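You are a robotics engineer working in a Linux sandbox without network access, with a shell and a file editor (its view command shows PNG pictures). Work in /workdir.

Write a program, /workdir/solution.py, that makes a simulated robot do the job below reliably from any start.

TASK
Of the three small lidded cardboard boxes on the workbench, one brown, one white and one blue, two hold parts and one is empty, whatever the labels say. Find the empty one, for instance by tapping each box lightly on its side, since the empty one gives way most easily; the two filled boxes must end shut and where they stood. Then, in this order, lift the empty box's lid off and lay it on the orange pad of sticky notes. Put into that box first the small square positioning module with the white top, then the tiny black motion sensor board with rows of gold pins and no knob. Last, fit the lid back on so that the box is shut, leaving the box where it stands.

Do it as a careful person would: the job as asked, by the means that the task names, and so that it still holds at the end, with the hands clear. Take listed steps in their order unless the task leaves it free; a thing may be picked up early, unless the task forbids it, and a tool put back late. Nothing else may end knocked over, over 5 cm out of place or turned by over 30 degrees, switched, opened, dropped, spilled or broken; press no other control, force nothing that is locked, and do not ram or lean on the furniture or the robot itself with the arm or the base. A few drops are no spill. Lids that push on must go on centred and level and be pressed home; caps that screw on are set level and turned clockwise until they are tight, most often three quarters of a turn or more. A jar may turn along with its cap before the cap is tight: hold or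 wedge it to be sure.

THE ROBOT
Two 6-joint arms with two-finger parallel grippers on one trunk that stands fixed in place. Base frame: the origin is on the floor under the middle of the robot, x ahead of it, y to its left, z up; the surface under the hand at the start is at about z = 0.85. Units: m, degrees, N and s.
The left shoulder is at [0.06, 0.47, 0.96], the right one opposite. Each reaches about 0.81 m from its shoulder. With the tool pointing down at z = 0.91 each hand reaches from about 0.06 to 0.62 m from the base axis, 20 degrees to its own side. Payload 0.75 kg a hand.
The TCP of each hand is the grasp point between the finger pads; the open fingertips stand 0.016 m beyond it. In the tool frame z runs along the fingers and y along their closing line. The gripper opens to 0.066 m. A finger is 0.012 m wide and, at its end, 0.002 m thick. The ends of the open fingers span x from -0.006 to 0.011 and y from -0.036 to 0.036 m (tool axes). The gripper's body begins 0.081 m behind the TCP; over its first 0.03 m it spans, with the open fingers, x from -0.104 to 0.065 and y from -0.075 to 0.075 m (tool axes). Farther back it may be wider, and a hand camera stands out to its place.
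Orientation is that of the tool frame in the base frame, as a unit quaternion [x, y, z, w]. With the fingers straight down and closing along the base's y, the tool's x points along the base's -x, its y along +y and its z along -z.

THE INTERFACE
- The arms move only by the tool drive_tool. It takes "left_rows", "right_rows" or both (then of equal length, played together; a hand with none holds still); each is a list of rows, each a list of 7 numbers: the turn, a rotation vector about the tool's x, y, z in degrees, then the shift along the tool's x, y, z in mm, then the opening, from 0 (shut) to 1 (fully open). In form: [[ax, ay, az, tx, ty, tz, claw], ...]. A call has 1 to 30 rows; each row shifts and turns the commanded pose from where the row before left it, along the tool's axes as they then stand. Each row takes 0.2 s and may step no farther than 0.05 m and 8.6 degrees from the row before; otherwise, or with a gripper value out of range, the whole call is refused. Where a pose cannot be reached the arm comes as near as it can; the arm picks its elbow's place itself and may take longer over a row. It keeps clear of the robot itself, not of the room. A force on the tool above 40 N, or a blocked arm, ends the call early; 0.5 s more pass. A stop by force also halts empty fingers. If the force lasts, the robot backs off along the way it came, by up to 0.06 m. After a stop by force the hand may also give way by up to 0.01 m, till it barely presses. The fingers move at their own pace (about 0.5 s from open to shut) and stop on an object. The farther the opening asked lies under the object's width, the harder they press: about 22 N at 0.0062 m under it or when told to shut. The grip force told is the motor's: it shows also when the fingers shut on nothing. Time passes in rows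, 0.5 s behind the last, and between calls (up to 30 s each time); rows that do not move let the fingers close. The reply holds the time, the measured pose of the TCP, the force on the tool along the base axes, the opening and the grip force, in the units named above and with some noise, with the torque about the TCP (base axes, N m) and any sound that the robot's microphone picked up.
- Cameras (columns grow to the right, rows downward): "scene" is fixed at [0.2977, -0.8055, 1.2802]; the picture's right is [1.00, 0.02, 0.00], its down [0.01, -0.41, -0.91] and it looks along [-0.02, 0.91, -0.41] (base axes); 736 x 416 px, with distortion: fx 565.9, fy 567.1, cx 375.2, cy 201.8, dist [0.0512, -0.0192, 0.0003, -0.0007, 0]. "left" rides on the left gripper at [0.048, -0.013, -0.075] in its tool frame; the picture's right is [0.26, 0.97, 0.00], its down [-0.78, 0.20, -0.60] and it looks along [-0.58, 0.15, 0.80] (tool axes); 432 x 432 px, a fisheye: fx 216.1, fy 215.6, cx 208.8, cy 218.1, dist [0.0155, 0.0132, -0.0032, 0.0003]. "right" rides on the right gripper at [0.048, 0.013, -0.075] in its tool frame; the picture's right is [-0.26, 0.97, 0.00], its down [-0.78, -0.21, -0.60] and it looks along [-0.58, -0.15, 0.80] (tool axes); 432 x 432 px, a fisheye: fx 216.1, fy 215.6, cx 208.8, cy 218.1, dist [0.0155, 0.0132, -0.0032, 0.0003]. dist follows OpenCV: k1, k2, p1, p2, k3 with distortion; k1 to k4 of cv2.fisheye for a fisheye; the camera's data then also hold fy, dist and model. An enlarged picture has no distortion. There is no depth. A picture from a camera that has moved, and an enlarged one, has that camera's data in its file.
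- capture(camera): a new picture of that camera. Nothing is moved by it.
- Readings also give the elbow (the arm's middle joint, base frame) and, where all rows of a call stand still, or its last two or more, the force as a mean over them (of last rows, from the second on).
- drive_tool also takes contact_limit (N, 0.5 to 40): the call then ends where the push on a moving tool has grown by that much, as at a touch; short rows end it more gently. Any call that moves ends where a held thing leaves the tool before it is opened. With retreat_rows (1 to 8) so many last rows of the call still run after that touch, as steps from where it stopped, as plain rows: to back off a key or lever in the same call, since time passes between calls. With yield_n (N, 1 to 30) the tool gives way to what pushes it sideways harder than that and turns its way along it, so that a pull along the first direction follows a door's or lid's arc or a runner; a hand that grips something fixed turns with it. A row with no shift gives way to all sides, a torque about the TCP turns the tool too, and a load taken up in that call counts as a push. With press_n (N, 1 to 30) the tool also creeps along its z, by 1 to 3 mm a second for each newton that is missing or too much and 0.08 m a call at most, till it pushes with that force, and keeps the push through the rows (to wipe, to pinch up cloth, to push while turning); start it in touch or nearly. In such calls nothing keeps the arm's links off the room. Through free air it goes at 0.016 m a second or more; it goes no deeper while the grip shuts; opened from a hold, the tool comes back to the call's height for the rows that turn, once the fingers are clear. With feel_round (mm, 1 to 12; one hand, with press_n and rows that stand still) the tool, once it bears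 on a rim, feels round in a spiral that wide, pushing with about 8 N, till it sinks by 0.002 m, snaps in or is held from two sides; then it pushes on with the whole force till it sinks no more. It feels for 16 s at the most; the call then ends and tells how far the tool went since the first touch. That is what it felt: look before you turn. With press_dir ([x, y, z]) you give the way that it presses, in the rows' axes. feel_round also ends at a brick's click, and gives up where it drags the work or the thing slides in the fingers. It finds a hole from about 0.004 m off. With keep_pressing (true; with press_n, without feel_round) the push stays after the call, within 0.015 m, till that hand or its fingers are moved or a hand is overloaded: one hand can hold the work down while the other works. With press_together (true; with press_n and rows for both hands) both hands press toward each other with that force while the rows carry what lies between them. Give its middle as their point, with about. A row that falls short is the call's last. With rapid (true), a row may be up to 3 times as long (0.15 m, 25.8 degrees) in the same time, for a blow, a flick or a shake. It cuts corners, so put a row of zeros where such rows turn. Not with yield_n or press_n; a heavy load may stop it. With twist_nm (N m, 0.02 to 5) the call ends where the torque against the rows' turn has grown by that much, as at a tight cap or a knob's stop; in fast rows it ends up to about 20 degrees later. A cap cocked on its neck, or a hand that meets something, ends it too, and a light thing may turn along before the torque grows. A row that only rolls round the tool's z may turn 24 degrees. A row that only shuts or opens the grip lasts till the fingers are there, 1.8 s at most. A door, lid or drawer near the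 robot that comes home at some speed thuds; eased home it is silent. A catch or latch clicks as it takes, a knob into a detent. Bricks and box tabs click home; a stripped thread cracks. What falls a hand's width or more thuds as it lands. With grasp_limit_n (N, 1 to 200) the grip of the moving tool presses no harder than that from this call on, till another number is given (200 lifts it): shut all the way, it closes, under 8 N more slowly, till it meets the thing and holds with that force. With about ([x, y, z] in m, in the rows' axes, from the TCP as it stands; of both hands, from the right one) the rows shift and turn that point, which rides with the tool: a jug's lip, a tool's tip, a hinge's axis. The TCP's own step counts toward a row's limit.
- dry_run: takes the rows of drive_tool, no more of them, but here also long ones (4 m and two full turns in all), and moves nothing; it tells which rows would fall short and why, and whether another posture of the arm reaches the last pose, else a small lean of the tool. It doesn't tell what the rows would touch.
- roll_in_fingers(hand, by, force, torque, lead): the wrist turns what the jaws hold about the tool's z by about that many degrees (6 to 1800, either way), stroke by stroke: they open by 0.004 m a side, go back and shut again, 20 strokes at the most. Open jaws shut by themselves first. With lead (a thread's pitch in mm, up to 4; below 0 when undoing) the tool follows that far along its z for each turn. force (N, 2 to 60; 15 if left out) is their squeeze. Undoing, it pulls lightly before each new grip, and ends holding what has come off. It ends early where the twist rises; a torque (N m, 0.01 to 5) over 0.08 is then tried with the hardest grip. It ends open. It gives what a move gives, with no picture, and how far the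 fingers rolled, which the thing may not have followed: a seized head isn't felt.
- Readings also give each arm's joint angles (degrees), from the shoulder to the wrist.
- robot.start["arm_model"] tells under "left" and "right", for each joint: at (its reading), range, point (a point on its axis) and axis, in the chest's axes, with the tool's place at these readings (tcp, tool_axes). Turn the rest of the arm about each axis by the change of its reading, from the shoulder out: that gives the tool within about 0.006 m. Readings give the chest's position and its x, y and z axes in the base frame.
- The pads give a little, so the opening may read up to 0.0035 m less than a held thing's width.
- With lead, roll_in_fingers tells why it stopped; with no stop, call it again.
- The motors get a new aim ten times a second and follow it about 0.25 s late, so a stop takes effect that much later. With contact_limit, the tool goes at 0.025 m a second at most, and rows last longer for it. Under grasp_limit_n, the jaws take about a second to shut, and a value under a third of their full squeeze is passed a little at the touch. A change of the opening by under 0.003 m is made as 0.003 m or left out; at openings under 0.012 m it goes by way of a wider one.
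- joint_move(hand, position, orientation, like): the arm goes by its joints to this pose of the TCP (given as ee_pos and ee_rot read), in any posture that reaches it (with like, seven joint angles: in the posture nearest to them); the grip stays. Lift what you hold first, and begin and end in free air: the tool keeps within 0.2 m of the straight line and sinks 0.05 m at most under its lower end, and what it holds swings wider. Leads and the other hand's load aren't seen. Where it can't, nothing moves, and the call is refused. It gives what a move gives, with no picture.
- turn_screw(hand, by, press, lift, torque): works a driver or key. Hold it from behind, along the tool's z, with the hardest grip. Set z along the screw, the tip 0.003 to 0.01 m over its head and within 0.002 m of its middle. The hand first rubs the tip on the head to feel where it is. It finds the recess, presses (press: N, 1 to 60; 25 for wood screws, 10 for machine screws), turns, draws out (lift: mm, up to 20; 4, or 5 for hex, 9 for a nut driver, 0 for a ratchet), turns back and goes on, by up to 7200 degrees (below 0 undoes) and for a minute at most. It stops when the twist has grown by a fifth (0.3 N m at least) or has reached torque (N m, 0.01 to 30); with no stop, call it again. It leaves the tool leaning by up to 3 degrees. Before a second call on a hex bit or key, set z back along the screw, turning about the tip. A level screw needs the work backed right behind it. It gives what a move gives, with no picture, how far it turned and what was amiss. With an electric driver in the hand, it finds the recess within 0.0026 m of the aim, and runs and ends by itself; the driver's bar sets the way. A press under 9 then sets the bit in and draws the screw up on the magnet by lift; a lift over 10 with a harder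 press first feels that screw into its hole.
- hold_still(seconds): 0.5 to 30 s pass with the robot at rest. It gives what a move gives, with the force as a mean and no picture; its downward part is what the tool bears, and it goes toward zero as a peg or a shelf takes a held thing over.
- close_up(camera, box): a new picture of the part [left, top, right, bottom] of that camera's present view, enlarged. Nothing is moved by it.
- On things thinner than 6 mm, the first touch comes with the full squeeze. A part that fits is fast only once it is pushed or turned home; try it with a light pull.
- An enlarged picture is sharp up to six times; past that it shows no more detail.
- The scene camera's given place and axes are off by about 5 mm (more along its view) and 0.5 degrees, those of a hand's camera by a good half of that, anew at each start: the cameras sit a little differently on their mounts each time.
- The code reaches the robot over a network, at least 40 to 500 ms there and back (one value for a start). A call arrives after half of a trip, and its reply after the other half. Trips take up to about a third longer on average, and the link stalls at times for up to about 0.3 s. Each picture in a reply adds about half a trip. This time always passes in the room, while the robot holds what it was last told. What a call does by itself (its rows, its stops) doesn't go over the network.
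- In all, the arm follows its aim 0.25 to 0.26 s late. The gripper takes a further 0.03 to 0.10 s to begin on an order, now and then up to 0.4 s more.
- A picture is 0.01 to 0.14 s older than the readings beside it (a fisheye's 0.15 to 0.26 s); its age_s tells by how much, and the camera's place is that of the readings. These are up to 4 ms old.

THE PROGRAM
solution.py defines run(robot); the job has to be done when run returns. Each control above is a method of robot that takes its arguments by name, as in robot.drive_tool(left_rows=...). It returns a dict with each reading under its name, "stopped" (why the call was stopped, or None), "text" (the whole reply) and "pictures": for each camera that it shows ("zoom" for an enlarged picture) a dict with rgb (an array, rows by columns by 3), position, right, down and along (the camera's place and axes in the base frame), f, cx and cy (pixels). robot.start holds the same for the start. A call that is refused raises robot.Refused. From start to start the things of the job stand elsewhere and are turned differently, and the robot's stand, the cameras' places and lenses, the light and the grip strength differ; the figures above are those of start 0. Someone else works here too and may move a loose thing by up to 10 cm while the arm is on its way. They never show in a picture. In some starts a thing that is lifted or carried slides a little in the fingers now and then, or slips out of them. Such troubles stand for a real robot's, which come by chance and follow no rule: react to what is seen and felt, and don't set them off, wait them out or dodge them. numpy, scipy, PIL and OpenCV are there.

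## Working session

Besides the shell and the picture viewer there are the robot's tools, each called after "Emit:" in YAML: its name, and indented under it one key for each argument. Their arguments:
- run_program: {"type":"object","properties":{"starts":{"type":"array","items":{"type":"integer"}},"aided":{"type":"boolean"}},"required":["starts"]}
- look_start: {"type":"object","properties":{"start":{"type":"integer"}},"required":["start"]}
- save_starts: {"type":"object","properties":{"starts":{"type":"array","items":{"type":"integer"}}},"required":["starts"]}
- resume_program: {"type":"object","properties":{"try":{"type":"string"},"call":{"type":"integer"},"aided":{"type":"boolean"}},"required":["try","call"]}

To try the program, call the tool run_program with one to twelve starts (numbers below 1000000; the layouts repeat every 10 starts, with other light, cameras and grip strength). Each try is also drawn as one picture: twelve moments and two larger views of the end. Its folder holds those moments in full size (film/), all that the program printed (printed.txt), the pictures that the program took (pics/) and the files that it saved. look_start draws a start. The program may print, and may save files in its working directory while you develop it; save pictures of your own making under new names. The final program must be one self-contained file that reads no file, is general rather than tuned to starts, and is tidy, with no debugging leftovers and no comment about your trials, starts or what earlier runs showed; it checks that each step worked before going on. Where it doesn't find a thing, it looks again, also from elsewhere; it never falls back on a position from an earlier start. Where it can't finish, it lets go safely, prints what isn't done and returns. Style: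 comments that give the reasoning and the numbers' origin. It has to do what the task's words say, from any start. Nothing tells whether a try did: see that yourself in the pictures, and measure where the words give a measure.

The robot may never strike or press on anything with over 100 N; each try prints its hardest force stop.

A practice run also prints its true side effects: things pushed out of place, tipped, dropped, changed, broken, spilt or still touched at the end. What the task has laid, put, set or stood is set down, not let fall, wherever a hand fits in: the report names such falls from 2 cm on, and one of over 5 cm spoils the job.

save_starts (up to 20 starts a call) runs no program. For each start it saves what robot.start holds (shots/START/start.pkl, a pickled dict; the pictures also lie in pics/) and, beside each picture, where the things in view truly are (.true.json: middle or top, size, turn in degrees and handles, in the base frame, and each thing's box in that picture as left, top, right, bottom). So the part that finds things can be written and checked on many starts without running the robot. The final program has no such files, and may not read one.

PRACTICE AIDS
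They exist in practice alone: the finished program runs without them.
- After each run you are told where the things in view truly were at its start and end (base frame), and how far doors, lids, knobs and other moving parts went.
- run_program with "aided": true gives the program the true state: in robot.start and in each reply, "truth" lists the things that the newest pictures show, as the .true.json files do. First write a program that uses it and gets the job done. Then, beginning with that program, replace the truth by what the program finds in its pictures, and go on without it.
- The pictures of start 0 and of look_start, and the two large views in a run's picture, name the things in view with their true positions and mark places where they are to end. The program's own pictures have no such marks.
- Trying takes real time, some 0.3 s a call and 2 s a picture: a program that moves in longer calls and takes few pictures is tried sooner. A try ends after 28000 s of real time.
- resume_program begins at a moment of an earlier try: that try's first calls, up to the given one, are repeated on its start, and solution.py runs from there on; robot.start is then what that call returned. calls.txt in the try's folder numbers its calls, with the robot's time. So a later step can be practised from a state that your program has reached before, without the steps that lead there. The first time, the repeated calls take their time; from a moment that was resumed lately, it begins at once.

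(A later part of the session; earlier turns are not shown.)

```bash
cd /workdir; cat dev/p0_dev.py dev/p1_geometry.py dev/p3_arm.py
```

```text
import os, pickle, time as _time
import numpy as np
np.set_printoptions(precision=1, suppress=True, linewidth=200)
_LOG = []
def _fmt(a):
    if type(a).__name__ == 'Pose': return f'<{a.p*1000} yaw {np.degrees(a.yaw):.1f} tilt {np.degrees(a.R[:2,2])}>'
    if isinstance(a, (float, np.floating)): return f'{a:.2f}'
    return str(a)
def log(*a):
    if 'runs' not in os.getcwd():
        if os.environ.get('LOG'): print(*map(_fmt, a))
        return
    if not _LOG: _LOG.append(open('log.txt', 'w'))
    print(*map(_fmt, a), file=_LOG[0], flush=True)
_KEPT = [0]
def keep(name, v, **k):
    if 'runs' not in os.getcwd(): return
    _KEPT[0] += 1
    d = dict(v.__dict__); d['rgb'] = v.rgb.astype(np.uint8)
    pack = lambda x: ('Pose', x.p, x.R) if type(x).__name__ == 'Pose' else x
    os.makedirs('views', exist_ok=True)
    pickle.dump(({a: pack(b) for a, b in d.items()}, {a: pack(b) for a, b in k.items()}), open(f'views/{_KEPT[0]:03d}_{name.replace(" ", "_")}.pk', 'wb'))
    log('  view', _KEPT[0], name)
import cv2
import numpy as np
from scipy.ndimage import gaussian_filter1d, map_coordinates
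from scipy.optimize import least_squares
from scipy.spatial.transform import Rotation

MM = 0.001
DEG = np.pi / 180
UP = np.array([0.0, 0.0, 1.0])

# The things of the job: length, width and height. A thing's pose is that of the middle of its top.
BENCH = 0.85
BOX = np.array([70, 44, 21.5]) * MM
LID = np.array([74, 48, 8]) * MM
LABEL = np.array([54, 30, 0]) * MM
PAD = np.array([76, 76, 10]) * MM
MODULE = np.array([22, 22, 6]) * MM
MODULE_TOP = np.array([17.6, 17.6, 0]) * MM
SENSOR = np.array([23.5, 18, 13]) * MM
CARD = 1.5 * MM                     # thickness of the boxes' walls and floors
SHUT_TOP = BENCH + BOX[2] + CARD    # top of a lid that is fully on

CARRY = SHUT_TOP + 22 * MM          # of the fingertips: a load clears the boxes, and has not far to fall
LOOK = 28 * MM                      # how far over a grasp the hand takes its last look
HOVER = 14 * MM                     # and where it lines up, with the fingertips still over the thing
RELEASE = 4.5 * MM                  # how much the fingers open inside the box; 3 mm is the least they do


class Trouble(Exception):
    """A step did not work out; the message says what was seen or felt."""


# ---------------------------------------------------------------- geometry

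def turn(vector):
    return Rotation.from_rotvec(vector).as_matrix()


def turn_vector(matrix):
    return Rotation.from_matrix(matrix).as_rotvec()


def unit(v):
    return v / np.linalg.norm(v, axis=-1, keepdims=True)


def apart(a, b):
    """Level distance between two points."""
    return np.hypot(a[0] - b[0], a[1] - b[1])


class Pose:
    """A place p and axes R. Calling it maps points from these axes to the outer ones."""

    def __init__(self, p=(0, 0, 0), R=np.eye(3)):
        self.p, self.R = np.array(p, float), np.array(R, float)

    def __call__(self, points):
        return np.asarray(points) @ self.R.T + self.p

    def __matmul__(self, other):
        return Pose(self(other.p), self.R @ other.R)

    def inverse(self):
        return Pose(-self.R.T @ self.p, self.R.T)

    def moved(self, twist):
        """Shifted by twist[:3] and turned on the spot by the rotation vector twist[3:]."""
        return Pose(self.p + twist[:3], turn(twist[3:]) @ self.R)

    def to(self, other):
        """The twist that moves this pose to the other."""
        return np.r_[other.p - self.p, turn_vector(other.R @ self.R.T)]

    def raised(self, height):
        return Pose(self.p + UP * height, self.R)

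    def level_with(self, z):
        return self.raised(z - self.p[2])

    def spun(self, angle):
        return Pose(self.p, self.R @ turn(UP * angle))

    def spun_toward(self, other, period=np.pi):
        """Of the poses that look alike on a symmetric thing, the one turned most like the other."""
        return self.spun(np.round((self.inverse() @ other).yaw / period) * period)

    @property
    def yaw(self):
        return np.arctan2(self.R[1, 0], self.R[0, 0])

    @property
    def tilt(self):
        return np.arccos(min(1.0, abs(self.R[2, 2])))


def flat(point, yaw, z=None):
    return Pose((point[0], point[1], point[2] if z is None else z), turn(UP * yaw))


def hand(point, heading, lean=0.0):
    """Fingers down at a point, the tool's x (the camera's side) toward the heading, and the
    wrist leaning that way about the closing line."""
    return Pose(point, turn(UP * heading) @ turn([0, lean, 0]) @ np.diag([1, -1, -1]))


def corners(size, z=0.0):
    return np.array([[1, 1, 0], [-1, 1, 0], [-1, -1, 0], [1, -1, 0]]) * size / 2 + UP * z


def block(size):
    return np.r_[corners(size), corners(size, -size[2])]


def sides(size, z=0.0):
    return np.stack([corners(size, z), np.roll(corners(size, z), -1, 0)], 1)


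# ---------------------------------------------------------------- the arms

FULL_OPENING = 66 * MM
PINCH = np.array([2.8, 0, 16]) * MM     # midway between the ends of the fingertips, in the tool frame
WRIST = np.array([0, 0, -0.2])          # where the wrist's axes meet, from the arm's model
REACH = 0.58                            # of the wrist from the shoulder; at 0.606 the elbow is straight
MOUNT = Pose(np.array([48.2, 12.8, -74.8]) * MM,        # the right camera; the left one is its mirror image
             np.array([[-0.2560, 0.9667, 0.0], [-0.7759, -0.2056, -0.5964], [-0.5766, -0.1525, 0.8027]]).T)


def finger(width, side, length):
    """Corners of a finger from the pinch: four at its 10 by 2 mm end, four `length` behind them."""
    end = np.array([[5, -0.1, 0], [-4.9, -0.1, 0], [-4.9, 2, 0], [5, 2, 0]]) * MM + [0, width / 2, 0]
    taper = np.array([[0.203, 0.096, -1], [-0.351, 0.096, -1], [-0.351, 0.426, -1], [0.203, 0.426, -1]])
    return np.r_[end, end + taper * length] * [1, side, 1]


class Arm:
    """One arm with its camera. All its poses are those of the pinch, in a frame that is kept level
    and at the right height by what the camera sees, since the readings are degrees off."""

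    JOINTS = [0, 1, 3, 4, 5, 6]         # the readings' third joint does not exist on this arm

    def __init__(self, robot, side):
        self.robot, self.side, self.sign = robot, side, 1 if side == "left" else -1
        model, chest = robot.start["arm_model"][side], np.array(robot.start["chest position"])
        self.model_angles = np.radians(model["at"])[self.JOINTS]
        self.model_points = np.array(model["point"])[self.JOINTS] + chest
        self.model_axes = unit(np.array(model["axis"])[self.JOINTS])
        self.model_tcp = np.array(model["tcp"]) + chest
        self.shoulder = self.model_points[1]
        mirror = np.diag([1, -self.sign, 1])
        self.mount = Pose(mirror @ MOUNT.p, Rotation.from_matrix(mirror @ MOUNT.R * [-self.sign, 1, 1]).as_matrix())
        self.camera = Pose(-PINCH) @ self.mount
        self.lens = robot.start["pictures"][side]
        self.level, self.roll, self.rise = np.eye(3), 0.0, 0.0
        self.learnt = np.zeros((2, 6))
        self.opening, self.load, self.ready = 1.0, None, False
        self.take(robot.start)
        self.aim, self.home = None, hand([0.28, 0.45 * self.sign, 1.07], np.pi)

    def take(self, reply):
        self.reply = reply
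        self.read = Pose(reply[self.side + "_ee_pos"], Rotation.from_quat(reply[self.side + "_ee_rot"]).as_matrix())
        self.joints = np.radians(reply[self.side + "_joint angles"])[self.JOINTS]
        self.width = reply[self.side + "_grip_width"]

    def plane(self, point):
        """Axes that turn with the first joint, as do the errors of the joints after it."""
        return turn(UP * np.arctan2(*(point - self.shoulder)[1::-1]))

    def corrected(self, read):
        plane = self.plane(read.p)
        return Pose(read.p + UP * self.rise, plane @ self.level @ plane.T @ read.R).spun(self.roll) @ Pose(PINCH)

    def as_read(self, pose):
        tool = (pose @ Pose(-PINCH)).spun(-self.roll)
        plane = self.plane(tool.p)
        return Pose(tool.p - UP * self.rise, plane @ self.level.T @ plane.T @ tool.R)

    @property
    def pose(self):
        return self.corrected(self.read)

    # -- reach

    def stretch(self, read):
        return np.linalg.norm(read(WRIST) - self.shoulder)

    def angles(self, read):
        """The tool's swing from upright (in the axes of its heading), that heading and the last
        joint's roll. The heading counts on from 'away from the shoulder', which the roll cannot pass."""
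        axis = np.cross(read.R[:, 2], UP)
        swing = axis / np.sinc(np.arcsin(min(1.0, np.linalg.norm(axis))) / np.pi)
        away = np.arctan2(*(read(WRIST) - self.shoulder)[1::-1])
        roll = (Pose(R=turn(-swing) @ read.R).yaw - away) % (2 * np.pi) - np.pi
        heading = away + np.pi + roll
        return swing @ turn(UP * heading), heading, roll

    def reaches(self, *poses, spare=0.0):
        return all(0.2 + spare < self.stretch(read) < REACH - spare and abs(self.angles(read)[2]) < 160 * DEG
                   for read in map(self.as_read, poses))

    def leaning(self, pose, spare=0.0):
        """The pose, tipped toward the shoulder as far as needed to be in reach."""
        axis = unit(np.cross(UP, self.shoulder - pose.p))
        for angle in np.arange(0, 41, 2) * DEG:
            tipped = pose.moved(np.r_[0, 0, 0, axis * angle])
            if self.stretch(self.as_read(tipped)) < REACH - spare:
                break
        return tipped

    # -- moving

    def jacobian(self, joints):
        chain, points, axes = Pose(), [], []
        for point, axis, angle in zip(self.model_points, self.model_axes, joints - self.model_angles):
            points.append(chain(point))
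            axes.append(chain.R @ axis)
            chain = chain @ Pose(point, turn(axis * angle)) @ Pose(-point)
        return np.c_[np.cross(axes, chain(self.model_tcp) - points), axes].T

    def lag(self, read):
        """How far each joint trails its command: by its sag under the arm's weight, and by its friction
        in the way it turns. Both grow as the arm stretches out; what is typical is refined on the way."""
        out = apart(read(WRIST), self.shoulder) - 0.45
        return self.learnt + DEG * np.array([[0, -1.27 - 3.1 * out, -0.3, 0, 0, 0],
                                             [0.16, 1.05 + 1.3 * out, 0.36, 0.22, 0.07, 0.17]])

    def between(self, first, last, step):
        """Readings on the straight way, each at most `step` and 7 degrees on from the one before."""
        (swing, heading, _), (last_swing, last_heading, _) = self.angles(first), self.angles(last)
        angle = np.linalg.norm(last_swing - swing) + abs(last_heading - heading)
        count = int(max(1, np.ceil(np.linalg.norm(last.p - first.p) / step), np.ceil(angle / (7 * DEG))))
        stages = (np.linspace(a, b, count + 1)[1:] for a, b in ((first.p, last.p), (swing, last_swing), (heading, last_heading)))
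        return [Pose(p, turn(UP * h) @ turn(s) @ hand(p, 0).R) for p, s, h in zip(*stages)]

    def send(self, aims, **options):
        """Drives through commanded poses, a row for each. Returns why it was stopped, if it was."""
        for k in range(0, len(aims), 30):
            rows = []
            for aim in aims[k:k + 30]:
                step = self.aim.inverse() @ aim
                rows.append(np.r_[turn_vector(step.R) / DEG, step.p / MM, self.opening].tolist())
                self.aim = aim
            self.take(self.robot.drive_tool(**{self.side + "_rows": rows}, **options))
            if self.reply["stopped"]:
                self.aim = self.read
                raise Trouble(f"the {self.side} arm was stopped: {self.reply['stopped']}")

    def go_home(self):
        """Goes to the place at the robot's side where it is out of the way. Unlike the rows, this
        names the commanded pose outright, so that it is known exactly from then on."""
        self.aim = self.home
        self.take(self.robot.joint_move(hand=self.side, position=self.aim.p.tolist(), like=self.reply[self.side + "_joint angles"],
                                        orientation=Rotation.from_matrix(self.aim.R).as_quat().tolist()))

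    def move(self, *targets, step=25 * MM, touching=False):
        """Moves through the targets on straight lines.

        A joint's lag is up to a centimetre at the tool. So each joint's command leads by its lag,
        and is eased back to the middle of its friction at the end, lest the joint creep on."""
        way = [self.read]
        for target in targets:
            way += self.between(way[-1], self.as_read(target), step)
        way[1:-1] = [self.as_read(self.leaning(self.corrected(read), -15 * MM)) for read in way[1:-1]]
        joints, run, aims = self.joints, np.zeros(6), [self.aim]
        for here, there in zip(way, way[1:]):
            change = np.linalg.solve(self.jacobian(joints), here.to(there))
            joints = joints + change
            run = np.where(run * change > 0, run, 0) + change       # since the joint last turned back
            turning = np.sign(run) * (abs(run) > np.array([0.02, 0.03, 0.03, 0.15, 0.15, 0.2]) * DEG)   # 0.3 mm at the tool
            sag, friction = self.lag(there)
            for goal in (here, there) if here is way[0] else (there,):
                aims += self.between(aims[-1], goal.moved(self.jacobian(joints) @ (sag + turning * friction)), 0.045)
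        pushed = aims[-1]
        self.send(aims[1:] + [pushed] * 5 + self.between(pushed, way[-1].moved(self.jacobian(joints) @ sag), 0.045))
        log("  miss", self.read.to(way[-1])[:3] / MM, int(touching))
        if not touching:
            trailing = np.linalg.solve(self.jacobian(self.joints), self.read.to(pushed))
            surprise = np.clip(trailing - sag - turning * friction, -0.5 * DEG, 0.5 * DEG)
            self.learnt = np.clip(self.learnt + surprise * [0.3 * abs(turning), 0.2 * turning], -0.5 * DEG, 0.5 * DEG)
        return self.read.to(way[-1])

    def settle(self, target, tolerance=1.2 * MM):
        """Moves to the target and corrects what is left, as long as that is over the tolerance."""
        for tries_left in range(5)[::-1]:
            miss = self.move(target, step=10 * MM)
            off = max(np.hypot(*miss[:2]), abs(miss[2]))
            if off < tolerance and np.linalg.norm(miss[3:]) < 1.5 * DEG:
                return
            if off > tolerance + (3 + 1.5 * tries_left) * MM:       # more than friction: something is in the way
                raise Trouble(f"the {self.side} hand stays {off / MM:.0f} mm off its aim")

    def grip(self, width, force=200):
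        self.opening = min(1.0, width / FULL_OPENING)
        self.send([self.aim] * 4, grasp_limit_n=force)

    # -- seeing

    def view(self, picture):
        view = View(picture, self.pose @ self.camera)
        view.read = self.read
        for side in (-1, 1):
            view.hide(self.pose(finger(self.width, side, 0.05)))
        if self.load is not None:
            view.hide(self.pose(self.load))
        return view

    def wide_view(self):
        return self.view(self.robot.capture(camera=self.side)["pictures"][self.side])

    def close_view(self, points, margin):
        """An enlarged picture that holds the points with a margin. The enlargement covers the
        asked box after undistortion, so that box is solved for."""
        q = (self.pose @ self.camera).inverse()(points)
        depth = np.maximum(q[:, 2:], 0.02)
        wanted = np.r_[((q[:, :2] - margin) / depth).min(0), ((q[:, :2] + margin) / depth).max(0)]
        lens = View(self.lens, Pose())
        matrix = np.r_[np.c_[np.diag(lens.f), lens.c], [[0, 0, 1]]]

        def window(box):
            border = np.stack(np.meshgrid(np.linspace(box[0], box[2], 3), np.linspace(box[1], box[3], 3)), -1)
            rays = cv2.fisheye.undistortPoints(border.reshape(-1, 1, 2), matrix, lens.dist)[:, 0]
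            return np.r_[rays.min(0), rays.max(0)]

        middle = lens.project(np.r_[(wanted[:2] + wanted[2:]) / 2, 1])
        box = least_squares(lambda b: window(b) - wanted, np.r_[middle - 10, middle + 10]).x
        limit = np.array(lens.hidden.shape[::-1])
        low = np.clip(np.rint(box[:2]), 0, limit - 8)
        box = [int(b) for b in np.r_[low, np.clip(np.rint(box[2:]), low + 8, limit)]]
        return self.view(self.robot.close_up(camera=self.side, box=box)["pictures"]["zoom"])

    def calibrate_camera(self):
        """Finds where the camera sits on the hand, to millimetres unknown, from how it sees the
        ends of the open fingers against the bright bench. Returns whether it did."""
        views, edges, rays = [], [], []
        shifts = np.stack(np.meshgrid(*[np.arange(-150, 151, 3)] * 2), -1).reshape(-1, 1, 2)
        for side in (-1, 1):
            view = self.close_view(self.pose(finger(self.width, side, 12 * MM)), 9 * MM)
            view.pose, view.hidden[:] = self.camera, 0
            outline = finger(self.width, side, 15 * MM)[[[7, 3], [0, 1], [1, 5]]]
            # First the shift in the picture that makes the outline dark inside and bright outside.
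            uv = view.project(np.linspace(outline[:, 0], outline[:, 1], 22, axis=1)[:, 1:-1])
            outward = unit(np.gradient(uv, axis=1))[..., ::-1] * [-side, side]
            grey = np.log(cv2.GaussianBlur(view.rgb.mean(2), (0, 0), 2) + 20)
            outside, inside = (view.sample(shifts + (uv + k * outward).reshape(-1, 2), grey) for k in (6, -6))
            shift = shifts[np.minimum(outside - inside, 0.7).mean(1).argmax(), 0]
            tip = outline[1].mean(0)
            ray = view.pose.R @ unit(np.r_[(view.project(tip) + shift - view.c) / view.f, 1])
            views.append(view)
            edges.extend(outline[:, None])
            rays.append((np.eye(3) - np.outer(ray, ray), tip))
        # The camera is where the lines of sight to the two tips meet; the edges then refine that.
        eye = np.linalg.solve(sum(across for across, _ in rays), sum(across @ tip for across, tip in rays))
        fingers, quality = fit_outline(views, lambda *_: edges, Pose(self.camera.p - eye), (5 * MM, 0.1 * DEG), 1.5 * MM)
        if quality < 0.7 or np.linalg.norm(fingers.p) > 15 * MM:
            return False
        self.camera = fingers.inverse() @ self.camera
        return True

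    def set_level(self, top, height):
        """Corrects the frame by a face that is known to be level and at this height, as it was just
        fitted. Returns the face's pose in the corrected frame."""
        seen = self.pose.inverse() @ top
        self.level = turn(np.cross(top.R[:, 2], UP) @ self.plane(self.read.p)) @ self.level
        top = self.pose @ seen
        self.rise += height - top.p[2]
        return flat(top.p, top.yaw, height)

    def set_roll(self, top, top_before, hand_before):
        """Corrects the hand's roll by a level face that was just seen from two places: with a false
        roll, it seems to have moved across the line between them. Returns the face's pose."""
        seen = self.pose.inverse() @ top
        lever = ((top_before.p - hand_before.p) - (top.p - self.pose.p)) * [1, 1, 0]
        self.roll += np.cross(lever, top_before.p - top.p)[2] / (lever @ lever)
        return self.set_level(self.pose @ seen, top.p[2])
```

```bash
cd /workdir; cat dev/p2_vision.py dev/p4_find.py
```

```text
# ---------------------------------------------------------------- measuring in pictures

class View:
    """A picture with the pose of its camera."""

    def __init__(self, picture, pose):
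        self.rgb = picture["rgb"].astype(np.float32)
        self.pose = pose
        self.f = np.array([picture["f"], picture.get("fy", picture["f"])])
        self.c = np.array([picture["cx"], picture["cy"]])
        self.dist = np.array(picture["dist"]) if picture.get("model") == "fisheye" else None
        self.hidden = np.zeros(self.rgb.shape[:2], np.uint8)
        if self.dist is not None:       # a fisheye's picture is black from about 1.1 rad off its axis
            self.hidden = cv2.circle(self.hidden + 1, self.c.astype(int).tolist(), int(1.1 * self.f[0]), 0, -1)

    def project(self, points):
        q = (np.asarray(points) - self.pose.p) @ self.pose.R
        if self.dist is None:
            return q[..., :2] / np.maximum(q[..., 2:], MM) * self.f + self.c
        r = np.hypot(q[..., :1], q[..., 1:2]) + 1e-12
        angle = np.arctan2(r, q[..., 2:])
        return q[..., :2] / r * angle * np.polyval(np.r_[self.dist[::-1], 1], angle ** 2) * self.f + self.c

    def pixel_size(self, point):
        """What a pixel covers across the line of sight. A flat picture is stretched toward its edges."""
        sight = point - self.pose.p
        stretch = max(0.2, unit(sight) @ self.pose.R[:, 2]) ** -1.5 if self.dist is None else 1
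        return np.linalg.norm(sight) / self.f[0] / stretch

    def sample(self, uv, image=None):
        image = self.rgb if image is None else image
        grid = uv.reshape(-1, uv.shape[-2], 2).astype(np.float32)
        values = cv2.remap(image, grid, None, cv2.INTER_LINEAR, borderMode=cv2.BORDER_REPLICATE)
        return values.reshape(uv.shape[:-1] + image.shape[2:])

    def hide(self, points):
        """Marks the outline of a convex body, a finger or what it holds, as not to be looked at."""
        hull = cv2.convexHull(np.clip(self.project(points), -9999, 9999).astype(np.int32))
        cv2.fillConvexPoly(self.hidden, hull, 1)
        cv2.polylines(self.hidden, [hull], True, 1, 7)

    def shows(self, uv):
        inside = (uv > 2).all(-1) & (uv < np.array(self.hidden.shape[::-1]) - 3).all(-1)
        index = np.where(inside[..., None], uv, 0).round().astype(int)
        return inside & (self.hidden[index[..., 1], index[..., 0]] == 0)


class Plan:
    """A view redrawn as seen squarely from above the x-y plane of a pose, columns along its x."""

    def __init__(self, view, pose, half, pitch):
        across, down = (np.arange(-n, n + 1) * pitch for n in np.round(np.ones(2) * half / pitch))
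        self.local = np.stack(np.meshgrid(across, down), -1)
        self.points = pose.p + self.local @ pose.R[:, :2].T
        uv = view.project(self.points)
        blur = max(0.1, 0.4 * pitch / view.pixel_size(pose.p))    # so that no detail falls between samples
        self.rgb, self.shown = view.sample(uv, cv2.GaussianBlur(view.rgb, (0, 0), blur)), view.shows(uv)


def onto_height(view, point, height):
    """Where the line of sight through a point is at a given height."""
    sight = point - view.pose.p
    return view.pose.p + sight * (height - view.pose.p[2]) / sight[2]


def peaks(score, spacing, count):
    """The highest places of a map, at least `spacing` pixels apart, as (value, (row, column))."""
    score = np.array(score, np.float32)
    for _ in range(count):
        _, value, _, (column, row) = cv2.minMaxLoc(score)
        yield value, (row, column)
        cv2.circle(score, (column, row), int(spacing), 0, -1)


def find_rectangles(view, centre, radius, size, pitch, slope=(0, 0, 0), count=1):
    """The best places for a rectangle within a radius of a point and at its height, as (score from
    0 to 1, pose). The slope is a rotation vector in the rectangle's axes.

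    A side scores by how steadily the colour steps across it, however faint the step, since brown
    card and orange paper differ little from the wood. All four sides have to score, which the
    wood's grain, running one way only, does not."""
    length, width = size[:2] / pitch
    found = []
    for yaw in np.arange(0, 360 if any(slope) else 90 if length == width else 180, 5) * DEG:
        plane = flat(centre, yaw) @ Pose(R=turn(slope))
        plan = Plan(view, plane, radius + size[:2] / 2 + 3 * pitch, pitch)
        rgb, shown = cv2.GaussianBlur(plan.rgb, (0, 0), 0.8), cv2.erode(plan.shown.astype(np.float32), np.ones((5, 5)))
        score = np.linalg.norm(plan.local, axis=2) < radius
        for axis, across, along in ((1, length, width), (0, width, length)):
            step = np.gradient(rgb, axis=axis)
            # Steps well over the picture's grain, some 3 grey levels, all count alike.
            step *= (shown / (np.linalg.norm(step, axis=2) + 3))[..., None]
            line = np.roll((int(0.45 * along) * 2 + 1, 1), axis).tolist()
            side = np.linalg.norm(cv2.blur(step, line), axis=2) / np.maximum(cv2.blur(shown, line), 0.5)
            score = score * np.roll(side, round(across / 2), axis) * np.roll(side, -round(across / 2), axis)
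        found += [(value ** 0.25, Pose(onto_height(view, plan.points[index], centre[2]), plane.R))
                  for value, index in peaks(score, width, count)]
    best = []
    for score, pose in sorted(found, key=lambda entry: -entry[0]):
        if all(apart(pose.p, other.p) > size[1] for _, other in best):
            best.append((score, pose))
    return best[:count]


def trace_edges(view, edges, reach, pixel):
    """Looks for parallel edges within reach of where they are expected, all shifted alike so that
    none is taken for its neighbour. Returns points on them, for each the normal of the plane through
    the camera in which it was found, and the strength of the step there (0 where none was found)."""
    count, along = 24, edges[:, 1:] - edges[:, :1]
    points = edges[:, :1] + along * np.linspace(0.07, 0.93, count)[:, None]
    across = unit(np.cross(along, points - view.pose.p))
    shown = view.shows(view.project(points))

    # The colour's slope across the edges, in steps of half a pixel.
    half = max(3, int(np.ceil(2 * reach / pixel)))
    steps = np.arange(-half - 8, half + 9) * pixel / 2
    line = points[:, :, None] + across[:, :, None] * steps[:, None]
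    profile = sum(view.sample(view.project(line + k * pixel * unit(along)[:, None])) for k in (-1.2, 0, 1.2)) / 3
    slope = 2 * gaussian_filter1d(profile, 1.8, axis=2, order=1)
    slope *= (view.shows(view.project(line)) & shown[..., None])[..., None]

    # The straight line along which the colour steps most, with a slight liking for the nearer.
    ends = np.arange(-half, half + 1, 1 + half // 12)
    first, last = (grid.ravel() for grid in np.meshgrid(ends, ends))
    index = np.rint(np.linspace(first, last, count, axis=1)).astype(int) + half + 8
    step = slope[:, np.arange(count), index].sum(2) / np.maximum(shown.sum(1), 6)[:, None, None]
    best = (np.sqrt(np.linalg.norm(step, axis=2)).sum(0) * (1 - 0.08 * (first ** 2 + last ** 2) / half ** 2)).argmax()

    # At each point, the peak of that same step, from a parabola through three samples.
    nearby = slope[:, np.arange(count)[:, None], index[best][:, None] + np.arange(-4, 5)]
    response = np.einsum("epsc,ec->eps", nearby, unit(step[:, best] + 1e-6))
    peak = response[..., 1:-1].argmax(2) + 1
    a, b, c = (np.take_along_axis(response, peak[..., None] + k, 2)[..., 0] for k in (-1, 0, 1))
    offset = steps[index[best]] + (peak - 4 + np.clip((a - c) / (2 * (a - 2 * b + c) - 1e-6), -1, 1)) * pixel / 2
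    normal = unit(np.cross(along, points + across * offset[..., None] - view.pose.p))
    return points[shown], normal[shown], np.where((b > 1.5) & (b >= a) & (b >= c), b, 0)[shown]


def fit_outline(views, outline, pose, doubt=(10 * MM, 6 * DEG), reach=3 * MM):
    """Fits a body's edges to views from one place, starting from a pose that is right to about `reach`.

    outline(eye, pixel size, last stage) gives the edges that show, in groups of parallel ones; doubt
    tells how far the pose may be off in place and in angle. Returns the pose and the share of the
    edges that was found within a pixel of it."""
    start, doubt, eye = pose, np.repeat(doubt, 3), views[0].pose.p
    pixel = np.mean([view.pixel_size(pose.p) for view in views])
    for reach in (reach, reach, 0.4 * reach, 0, 0):
        groups = outline(pose.inverse()(eye), pixel, not reach)
        groups = groups if reach else [[edge] for group in groups for edge in group]
        traced = [trace_edges(view, pose(np.array(group)), reach, pixel) for view in views for group in groups]
        points, normal, strength = (np.concatenate(part) for part in zip(*traced))
        if (strength > 0).sum() < 20:
            return pose, 0.0
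        points, normal = pose.inverse()(points), normal / pixel
        for spread in (8, 4, 2, 1, 0.7, 0.5, 0.5):      # in pixels; points far beyond it hardly count
            error = ((pose(points) - eye) * normal).sum(1)
            slopes = np.c_[normal, np.cross(pose(points) - pose.p, normal)].T
            weighted = slopes * np.minimum(strength / 8, 1) / (1 + (error / spread) ** 2)
            pose = pose.moved(-np.linalg.solve(weighted @ slopes.T + np.diag(doubt ** -2),
                                               weighted @ error + start.to(pose) / doubt ** 2))
    return pose, float(((abs(error) < 1) & (strength > 0)).mean())


OUTWARD = np.array([[0, 1, 0], [-1, 0, 0], [0, -1, 0], [1, 0, 0]])     # of the four sides()


def block_outline(size, inner=None):
    """The edges of a block's top, and of a rectangle on it. The foot of a side face, blurred by its
    shadow, serves only to tell the top edge from it; under three pixels apart the two merge."""
    def outline(eye, pixel, last):
        groups = []
        for k, (top, foot) in enumerate(zip(sides(size), sides(size, -size[2]))):
            height = size[2] * OUTWARD[k] @ unit(eye - top.mean(0)) / pixel
            group = [(top + foot) / 2] if 0 < height < 3 else [top] if height <= 0 or last else [top, foot]
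            groups.append(group + ([] if inner is None else [sides(inner)[k]]))
        return groups
    return outline



# ---------------------------------------------------------------- the things

def colours(view, pose, outer, inner=(0, 0)):
    """The colours seen on a face, within one centred rectangle and outside another (in mm)."""
    plan = Plan(view, pose, np.array(outer) * MM / 2, 0.5 * MM)
    return plan.rgb[plan.shown & (abs(plan.local) >= np.array(inner) * MM / 2).any(-1)] + 1


def detail(plan):
    """Where a plan at half a millimetre a pixel shows edges sharper than those of shadows."""
    tone = np.log(cv2.GaussianBlur(plan.rgb, (0, 0), 1) + 20)
    return plan.shown & (np.linalg.norm(np.gradient(tone, axis=(0, 1)), axis=0).max(2) > 0.1)


def under(view, height):
    """The middle of the patch of bench that a wide view is searched in."""
    return flat(view.pose.p + 0.05 * view.pose.R[:, 2], 0, height).p


class Thing:
    """Something of the job, and where it was last seen."""

    period = np.pi      # it looks the same when turned by this much
    enough = 0.82       # the share of its edges that has to be found; a chance fit finds three sides at most

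    def __init__(self, name, rest=None):
        self.name = name
        self.rest = rest        # the height of its top, while it is known to lie level there
        self.pose, self.lost = None, True

    def place(self, pose):
        self.pose, self.lost = pose.spun_toward(self.pose or pose, self.period), False

    def guesses(self, view):
        """Points in a wide view that are worth a closer look. Clutter scores up to 0.8, the thing more."""
        heights = [self.rest] if self.rest else BENCH + self.size[2] + np.array([0, 8, 16]) * MM
        found = [entry for height in heights
                 for entry in find_rectangles(view, under(view, height), 0.2, self.size, 2 * MM, count=4)]
        log("  guesses", self.name, [round(score, 2) for score, _ in found])
        return [pose.p for score, pose in sorted(found, key=lambda entry: -entry[0]) if score > 0.65]

    def stances(self):
        """How much higher than expected it may lie, and at what slope. A search forgives about 4 mm."""
        return [(lift * MM, (0, 0, 0)) for lift in (0, -4, 4)]

    def starts(self, view, expected, radius):
        """Poses to fit from. Edges lie as little as a card's thickness apart and may be taken for
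        each other, so what the search finds is also tried that far to each side."""
        yield expected
        for lift, slope in self.stances():
            point = onto_height(view, expected.p, expected.p[2] + lift)
            found = find_rectangles(view, point, radius, self.face, self.face[1] / 50, slope)[0][1]
            yield from (found @ Pose(CARD * way) for way in np.r_[[0 * UP], OUTWARD])

    def see(self, view, expected, radius):
        """Its pose, if a close view shows it within the radius of where it is expected."""
        pose, quality = None, self.enough
        for start in self.starts(view, expected, radius):
            trial, trial_quality = self.fit(view, start)
            log("    fit", self.name, trial, trial_quality)
            # The readings are up to 6 degrees and a centimetre off; a thing at rest cannot seem farther off.
            likely = not self.rest or (trial.tilt < 8 * DEG and abs(trial.p[2] - self.rest) < 16 * MM)
            if trial_quality > quality and likely and self.confirm(view, trial):
                pose, quality = trial, trial_quality
            if quality > 0.96:
                break
        self.quality = quality  #dev
        return pose

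    def confirm(self, view, pose):
        return True


class Pad(Thing):
    size, face, period, lid_rise, enough = PAD, PAD, np.pi / 2, LID[2], 0.88

    def fit(self, view, start):
        return fit_outline([view], block_outline(PAD), start)

    def confirm(self, view, pose):
        """Whether the face is plain and orange."""
        red, green, blue = np.median(colours(view, pose, (70, 70)), 0)
        return red > green > blue and red > 1.2 * blue and detail(Plan(view, pose, 35 * MM, 0.5 * MM)).mean() < 0.01


class Box(Thing):
    """An open box, known by its rim."""

    size, face, lid_rise = BOX, BOX - 2 * CARD, CARD

    def __init__(self, colour):
        super().__init__(colour + " box", BENCH + BOX[2])
        self.lid = Lid(colour, self)
        self.empty = None       # not known until it has been opened
        self.filling, self.taken_end = 0.0, 0

    def fit(self, view, start):
        return fit_outline([view], block_outline(BOX, self.face), start, reach=2 * MM)

    def lookout(self, arm, pose):
        """Where a hand that is turned like this pose has the whole box clear of its fingers."""
        ahead = unit(pose.R[:, 0] * [1, 1, 0])
        back = (self.pose(corners(BOX)) - self.pose.p) @ ahead
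        return arm.leaning(Pose(self.pose.p - ahead * (back.max() + 10 * MM), pose.R).level_with(CARRY + 5 * MM))

    def contents(self, view):
        """The share of the floor that shows sharp detail, which bare card does not have, and the
        end of the box (1 or -1) where most of that is."""
        plan = Plan(view, self.pose.raised(CARD - BOX[2]), BOX[:2] / 2 - 2 * CARD, 0.5 * MM)
        eye = self.pose.inverse()(view.pose.p)
        at_rim = eye[:2] + (plan.local - eye[:2]) * eye[2] / (eye[2] + BOX[2] - CARD)
        seen = plan.shown & (abs(at_rim) < BOX[:2] / 2 - 2.5 * CARD).all(-1)
        if seen.mean() < 0.5:
            raise Trouble(f"too little of the {self.name}'s floor shows")
        sharp = seen & detail(plan)
        log("  contents", self.name, seen.mean(), f"{sharp.sum() / seen.sum():.3f}", plan.local[sharp, 0].sum())
        return sharp.sum() / seen.sum(), np.sign(plan.local[sharp, 0].sum())


class Lid(Thing):
    size, face, width, squeeze, gap = LID, LID, LID[1], 6, 9 * MM       # 6 N holds it and does not dent card
    pinch, play = -6.5 * MM * UP, 2 * MM     # the box is 4 mm narrower, and must not pass for its lid

    def __init__(self, colour, box):
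        super().__init__(colour + " lid", SHUT_TOP)
        self.colour, self.box = colour, box

    def place(self, pose):
        super().place(pose)
        if self.rest == SHUT_TOP:
            self.box.place(self.pose.raised(-CARD))

    def stances(self):
        """A lid that slipped may lie on anything, or lean on a box by its end or by its side."""
        if self.rest or not self.lost:
            return super().stances()
        return ([(lift * MM, (0, 0, 0)) for lift in (0, -8, 8, -15, 15)] +
                [(lift * MM, np.array(slope) * DEG) for lift in (0, 8) for slope in ((0, 18, 0), (14, 0, 0), (28, 0, 0))])

    def fit(self, view, start):
        return fit_outline([view], block_outline(LID, None if self.colour == "white" else LABEL), start)

    def confirm(self, view, pose):
        """Whether it has a white label with a line of print, and card of this lid's colour. That is
        taken against the label, so the light's colour drops out: blue gives -0.8, brown 0.5."""
        areas = ((24, 5),), ((50, 26), (99, 13)), ((69, 43), (58, 34))
        ink, paper, card = (colours(view, pose, *area) for area in areas)
        if min(len(ink), len(paper), len(card)) < 100:
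            return False
        white = np.median(paper, 0)
        red, _, blue = np.log(np.median(card, 0) / white)
        colour = "blue" if red - blue < -0.3 else "brown" if red - blue > 0.25 else "white"
        return colour == self.colour and np.percentile(ink.mean(1), 15) < 0.7 * white.mean()

    def lookout(self, arm, pose):
        """Where the hand looks at a lid's place from: so far aside that a held lid does not hide it."""
        return (pose @ Pose(np.array([-42, 60 * arm.sign, 0]) * MM)).level_with(max(pose.p[2] + 30 * MM, CARRY))

    def spots(self, arm, grip, target):
        """The hand's poses that put it on a box or the pad, each with its cost."""
        for spin in np.arange(0, 2 * np.pi, target.period):
            yield 0, target.pose.raised(target.lid_rise).spun(spin) @ grip.inverse()


class Part(Thing):
    squeeze, gap, play = 10, 7 * MM, 7 * MM

    def guesses(self, view):
        """Points where something about 2 cm wide differs from its ground: first of all by being
        greyer than the wood; with less weight by being brighter or darker, as on a mat or a lid."""
        pitch = 1.5 * MM
        plan = Plan(view, flat(under(view, BENCH + 6 * MM), 0), 0.2, pitch)
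        tone = np.log(plan.rgb + 20)
        orange, bright = tone[..., 0] - tone[..., 2], tone.mean(2)
        disc = cv2.getStructuringElement(cv2.MORPH_ELLIPSE, (23, 23))     # 35 mm: just too wide for a part
        odd = sum(weight * np.minimum(cv2.morphologyEx(image, kind, disc), 0.35) for weight, image, kind in (
            (1, orange, cv2.MORPH_BLACKHAT), (0.3, bright, cv2.MORPH_TOPHAT), (0.3, bright, cv2.MORPH_BLACKHAT)))
        # Along every line through a blob it stands out; along an edge or a strip it does not.
        odd, reach = cv2.GaussianBlur(odd * plan.shown, (0, 0), 4 * MM / pitch), 20 * MM / pitch
        shifts = np.round([[reach * np.cos(a), reach * np.sin(a)] for a in np.arange(8) * np.pi / 8]).astype(int)
        score = odd - np.max([(np.roll(odd, s, (0, 1)) + np.roll(odd, -s, (0, 1))) / 2 for s in shifts], 0)
        score *= np.linalg.norm(plan.local, axis=2) < 0.2
        return [plan.points[index] for value, index in peaks(score, 25 * MM / pitch, 5) if value > 0.04]

    def lookout(self, arm, pose):
        return pose.level_with(CARRY + 5 * MM)

    def spots(self, arm, grip, box):
        """The hand's poses that hold it just over the floor at a free end of the box, as near to
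        that end as the fingers allow. Tilt, nearness to the middle and a tight fit add to the cost."""
        inside, wall = box.pose.inverse(), BOX / 2 - CARD
        for spin in np.arange(4) * np.pi / 2:
            upright = box.pose.raised(self.size[2] + CARD - BOX[2]).spun(spin) @ grip.inverse()
            pose = arm.leaning(upright, 25 * MM)
            body = inside((pose @ grip)(block(self.size + [8 * MM, 8 * MM, 0])))      # with a berth for errors
            lift = CARD - BOX[2] + self.drop - body[:, 2].min()
            ends, backs = np.concatenate([inside(pose(finger(self.width + RELEASE, side, 0.05))).reshape(2, 4, 3)
                                          for side in (-1, 1)], 1) + UP * lift
            all_in = np.r_[body, ends, ends - (backs - ends) * ends[:, 2:] / (backs - ends)[:, 2:]]     # up to the rim
            low, high = all_in.min(0), all_in.max(0)
            room = wall[1] - (high[1] - low[1]) / 2
            for end in {-1, 1} - {box.taken_end}:
                shift = np.array([end * (wall[0] - 1.5 * MM) - (high if end > 0 else low)[0], -(low[1] + high[1]) / 2, lift])
                outward = end * (body[:, 0].mean() + shift[0])
                cost = np.linalg.norm(upright.to(pose)[3:]) / DEG - outward / MM + 10 * max(0, 2.5 - room / MM)
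                if room > 0:
                    yield cost, Pose(pose.p + box.pose.R @ shift, pose.R)


class Module(Part):
    """A white square with a dark rim, on a slightly larger board."""

    size, face, width, period, drop = MODULE, MODULE_TOP, MODULE[1], np.pi / 2, 1.5 * MM
    pinch = -4.5 * MM * UP

    def fit(self, view, start):
        pose, quality = fit_outline([view], block_outline(MODULE_TOP), start, (20 * MM, 3 * DEG), 1.2 * MM)
        return flat(pose.p, pose.yaw), quality      # so small a face tells its tilt only to some degrees

    def confirm(self, view, pose):
        top, rim = colours(view, pose, (15, 15), (9, 9)), colours(view, pose, (19, 19), (18.2, 18.2))
        if min(len(top), len(rim)) >= 20: log("    module rim", np.median(rim) / np.percentile(top.mean(1), 5))
        return min(len(top), len(rim)) >= 20 and np.median(rim) < 0.65 * np.percentile(top.mean(1), 5)


class Sensor(Part):
    """A black board that slopes up onto its pins, known by the pattern of gold on it."""

    size, width, period, drop = SENSOR, SENSOR[1], 2 * np.pi, 3 * MM
    pinch = np.array([0.5, 0, -8.5]) * MM
    BOARD = Pose(np.array([-2.4, 0, -6]) * MM, turn([0, -33 * DEG, 0]))     # its middle and slope

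    # The middles and sizes of the gold pads in mm: five along either side, and four patches.
    PADS = [(side * x, -side * 7.7, 2.1, 2.5) for side in (-1, 1) for x in (8.4, 5.9, 3.35, 0.8, -7.4)]
    PADS += [(7.8, -3.3, 3.3, 2.8), (9.5, 3.55, 1.7, 2.7), (-4.4, 3.05, 2.8, 1.7), (2.4, -2.9, 3.0, 1.2)]

    enough = 0.75

    def __init__(self, name):
        super().__init__(name)
        x, y = np.meshgrid(np.arange(-100, 101) / 10, np.arange(-80, 81) / 10)
        pads = sum((abs(x - a) < length / 2) & (abs(y - b) < width / 2) for a, b, length, width in self.PADS)
        self.pattern = cv2.GaussianBlur(pads.astype(np.float32), (0, 0), 5)[::5, ::5]
        self.points = np.dstack([x, y, 0 * x])[::5, ::5].reshape(-1, 3) * MM

    def starts(self, view, expected, radius):
        """Correlates the pattern with the picture's green less blue, which only gold has much of."""
        found, point = [], expected.p + UP * self.BOARD.p[2]
        for yaw in np.arange(0, 360, 8) * DEG:
            plane = flat(point, yaw) @ Pose(R=self.BOARD.R)
            plan = Plan(view, plane, radius + np.array([13, 11]) * MM, 0.5 * MM)
            gold = cv2.GaussianBlur(plan.rgb[..., 1] - plan.rgb[..., 2], (0, 0), 1)
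            _, score, _, (column, row) = cv2.minMaxLoc(cv2.matchTemplate(gold, self.pattern, cv2.TM_CCOEFF_NORMED))
            middle = plan.points[row + len(self.pattern) // 2, column + len(self.pattern.T) // 2]
            found.append((score, Pose(onto_height(view, middle, point[2]), plane.R)))
        return [pose for _, pose in sorted(found, key=lambda entry: -entry[0])[:3]]

    def fit(self, view, start):
        gold = cv2.GaussianBlur(view.rgb[..., 1] - view.rgb[..., 2], (0, 0), 0.4 * MM / view.pixel_size(start.p))
        wanted = unit(self.pattern.ravel() - self.pattern.mean())

        def misfit(twist):
            u, v = view.project(start.moved(twist)(self.points)).T
            seen = map_coordinates(gold, [v, u], output=float, order=1, mode="nearest")
            return np.r_[unit(seen - seen.mean() + 1e-6) - wanted, 0.3 * twist[3:5]]

        result = least_squares(misfit, np.zeros(6), x_scale=np.repeat([MM, 3 * DEG], 3), max_nfev=30)
        board = start.moved(result.x)
        return flat(board.p, board.yaw) @ Pose(-self.BOARD.p), 1 - result.cost      # the correlation, as both are unit vectors
```

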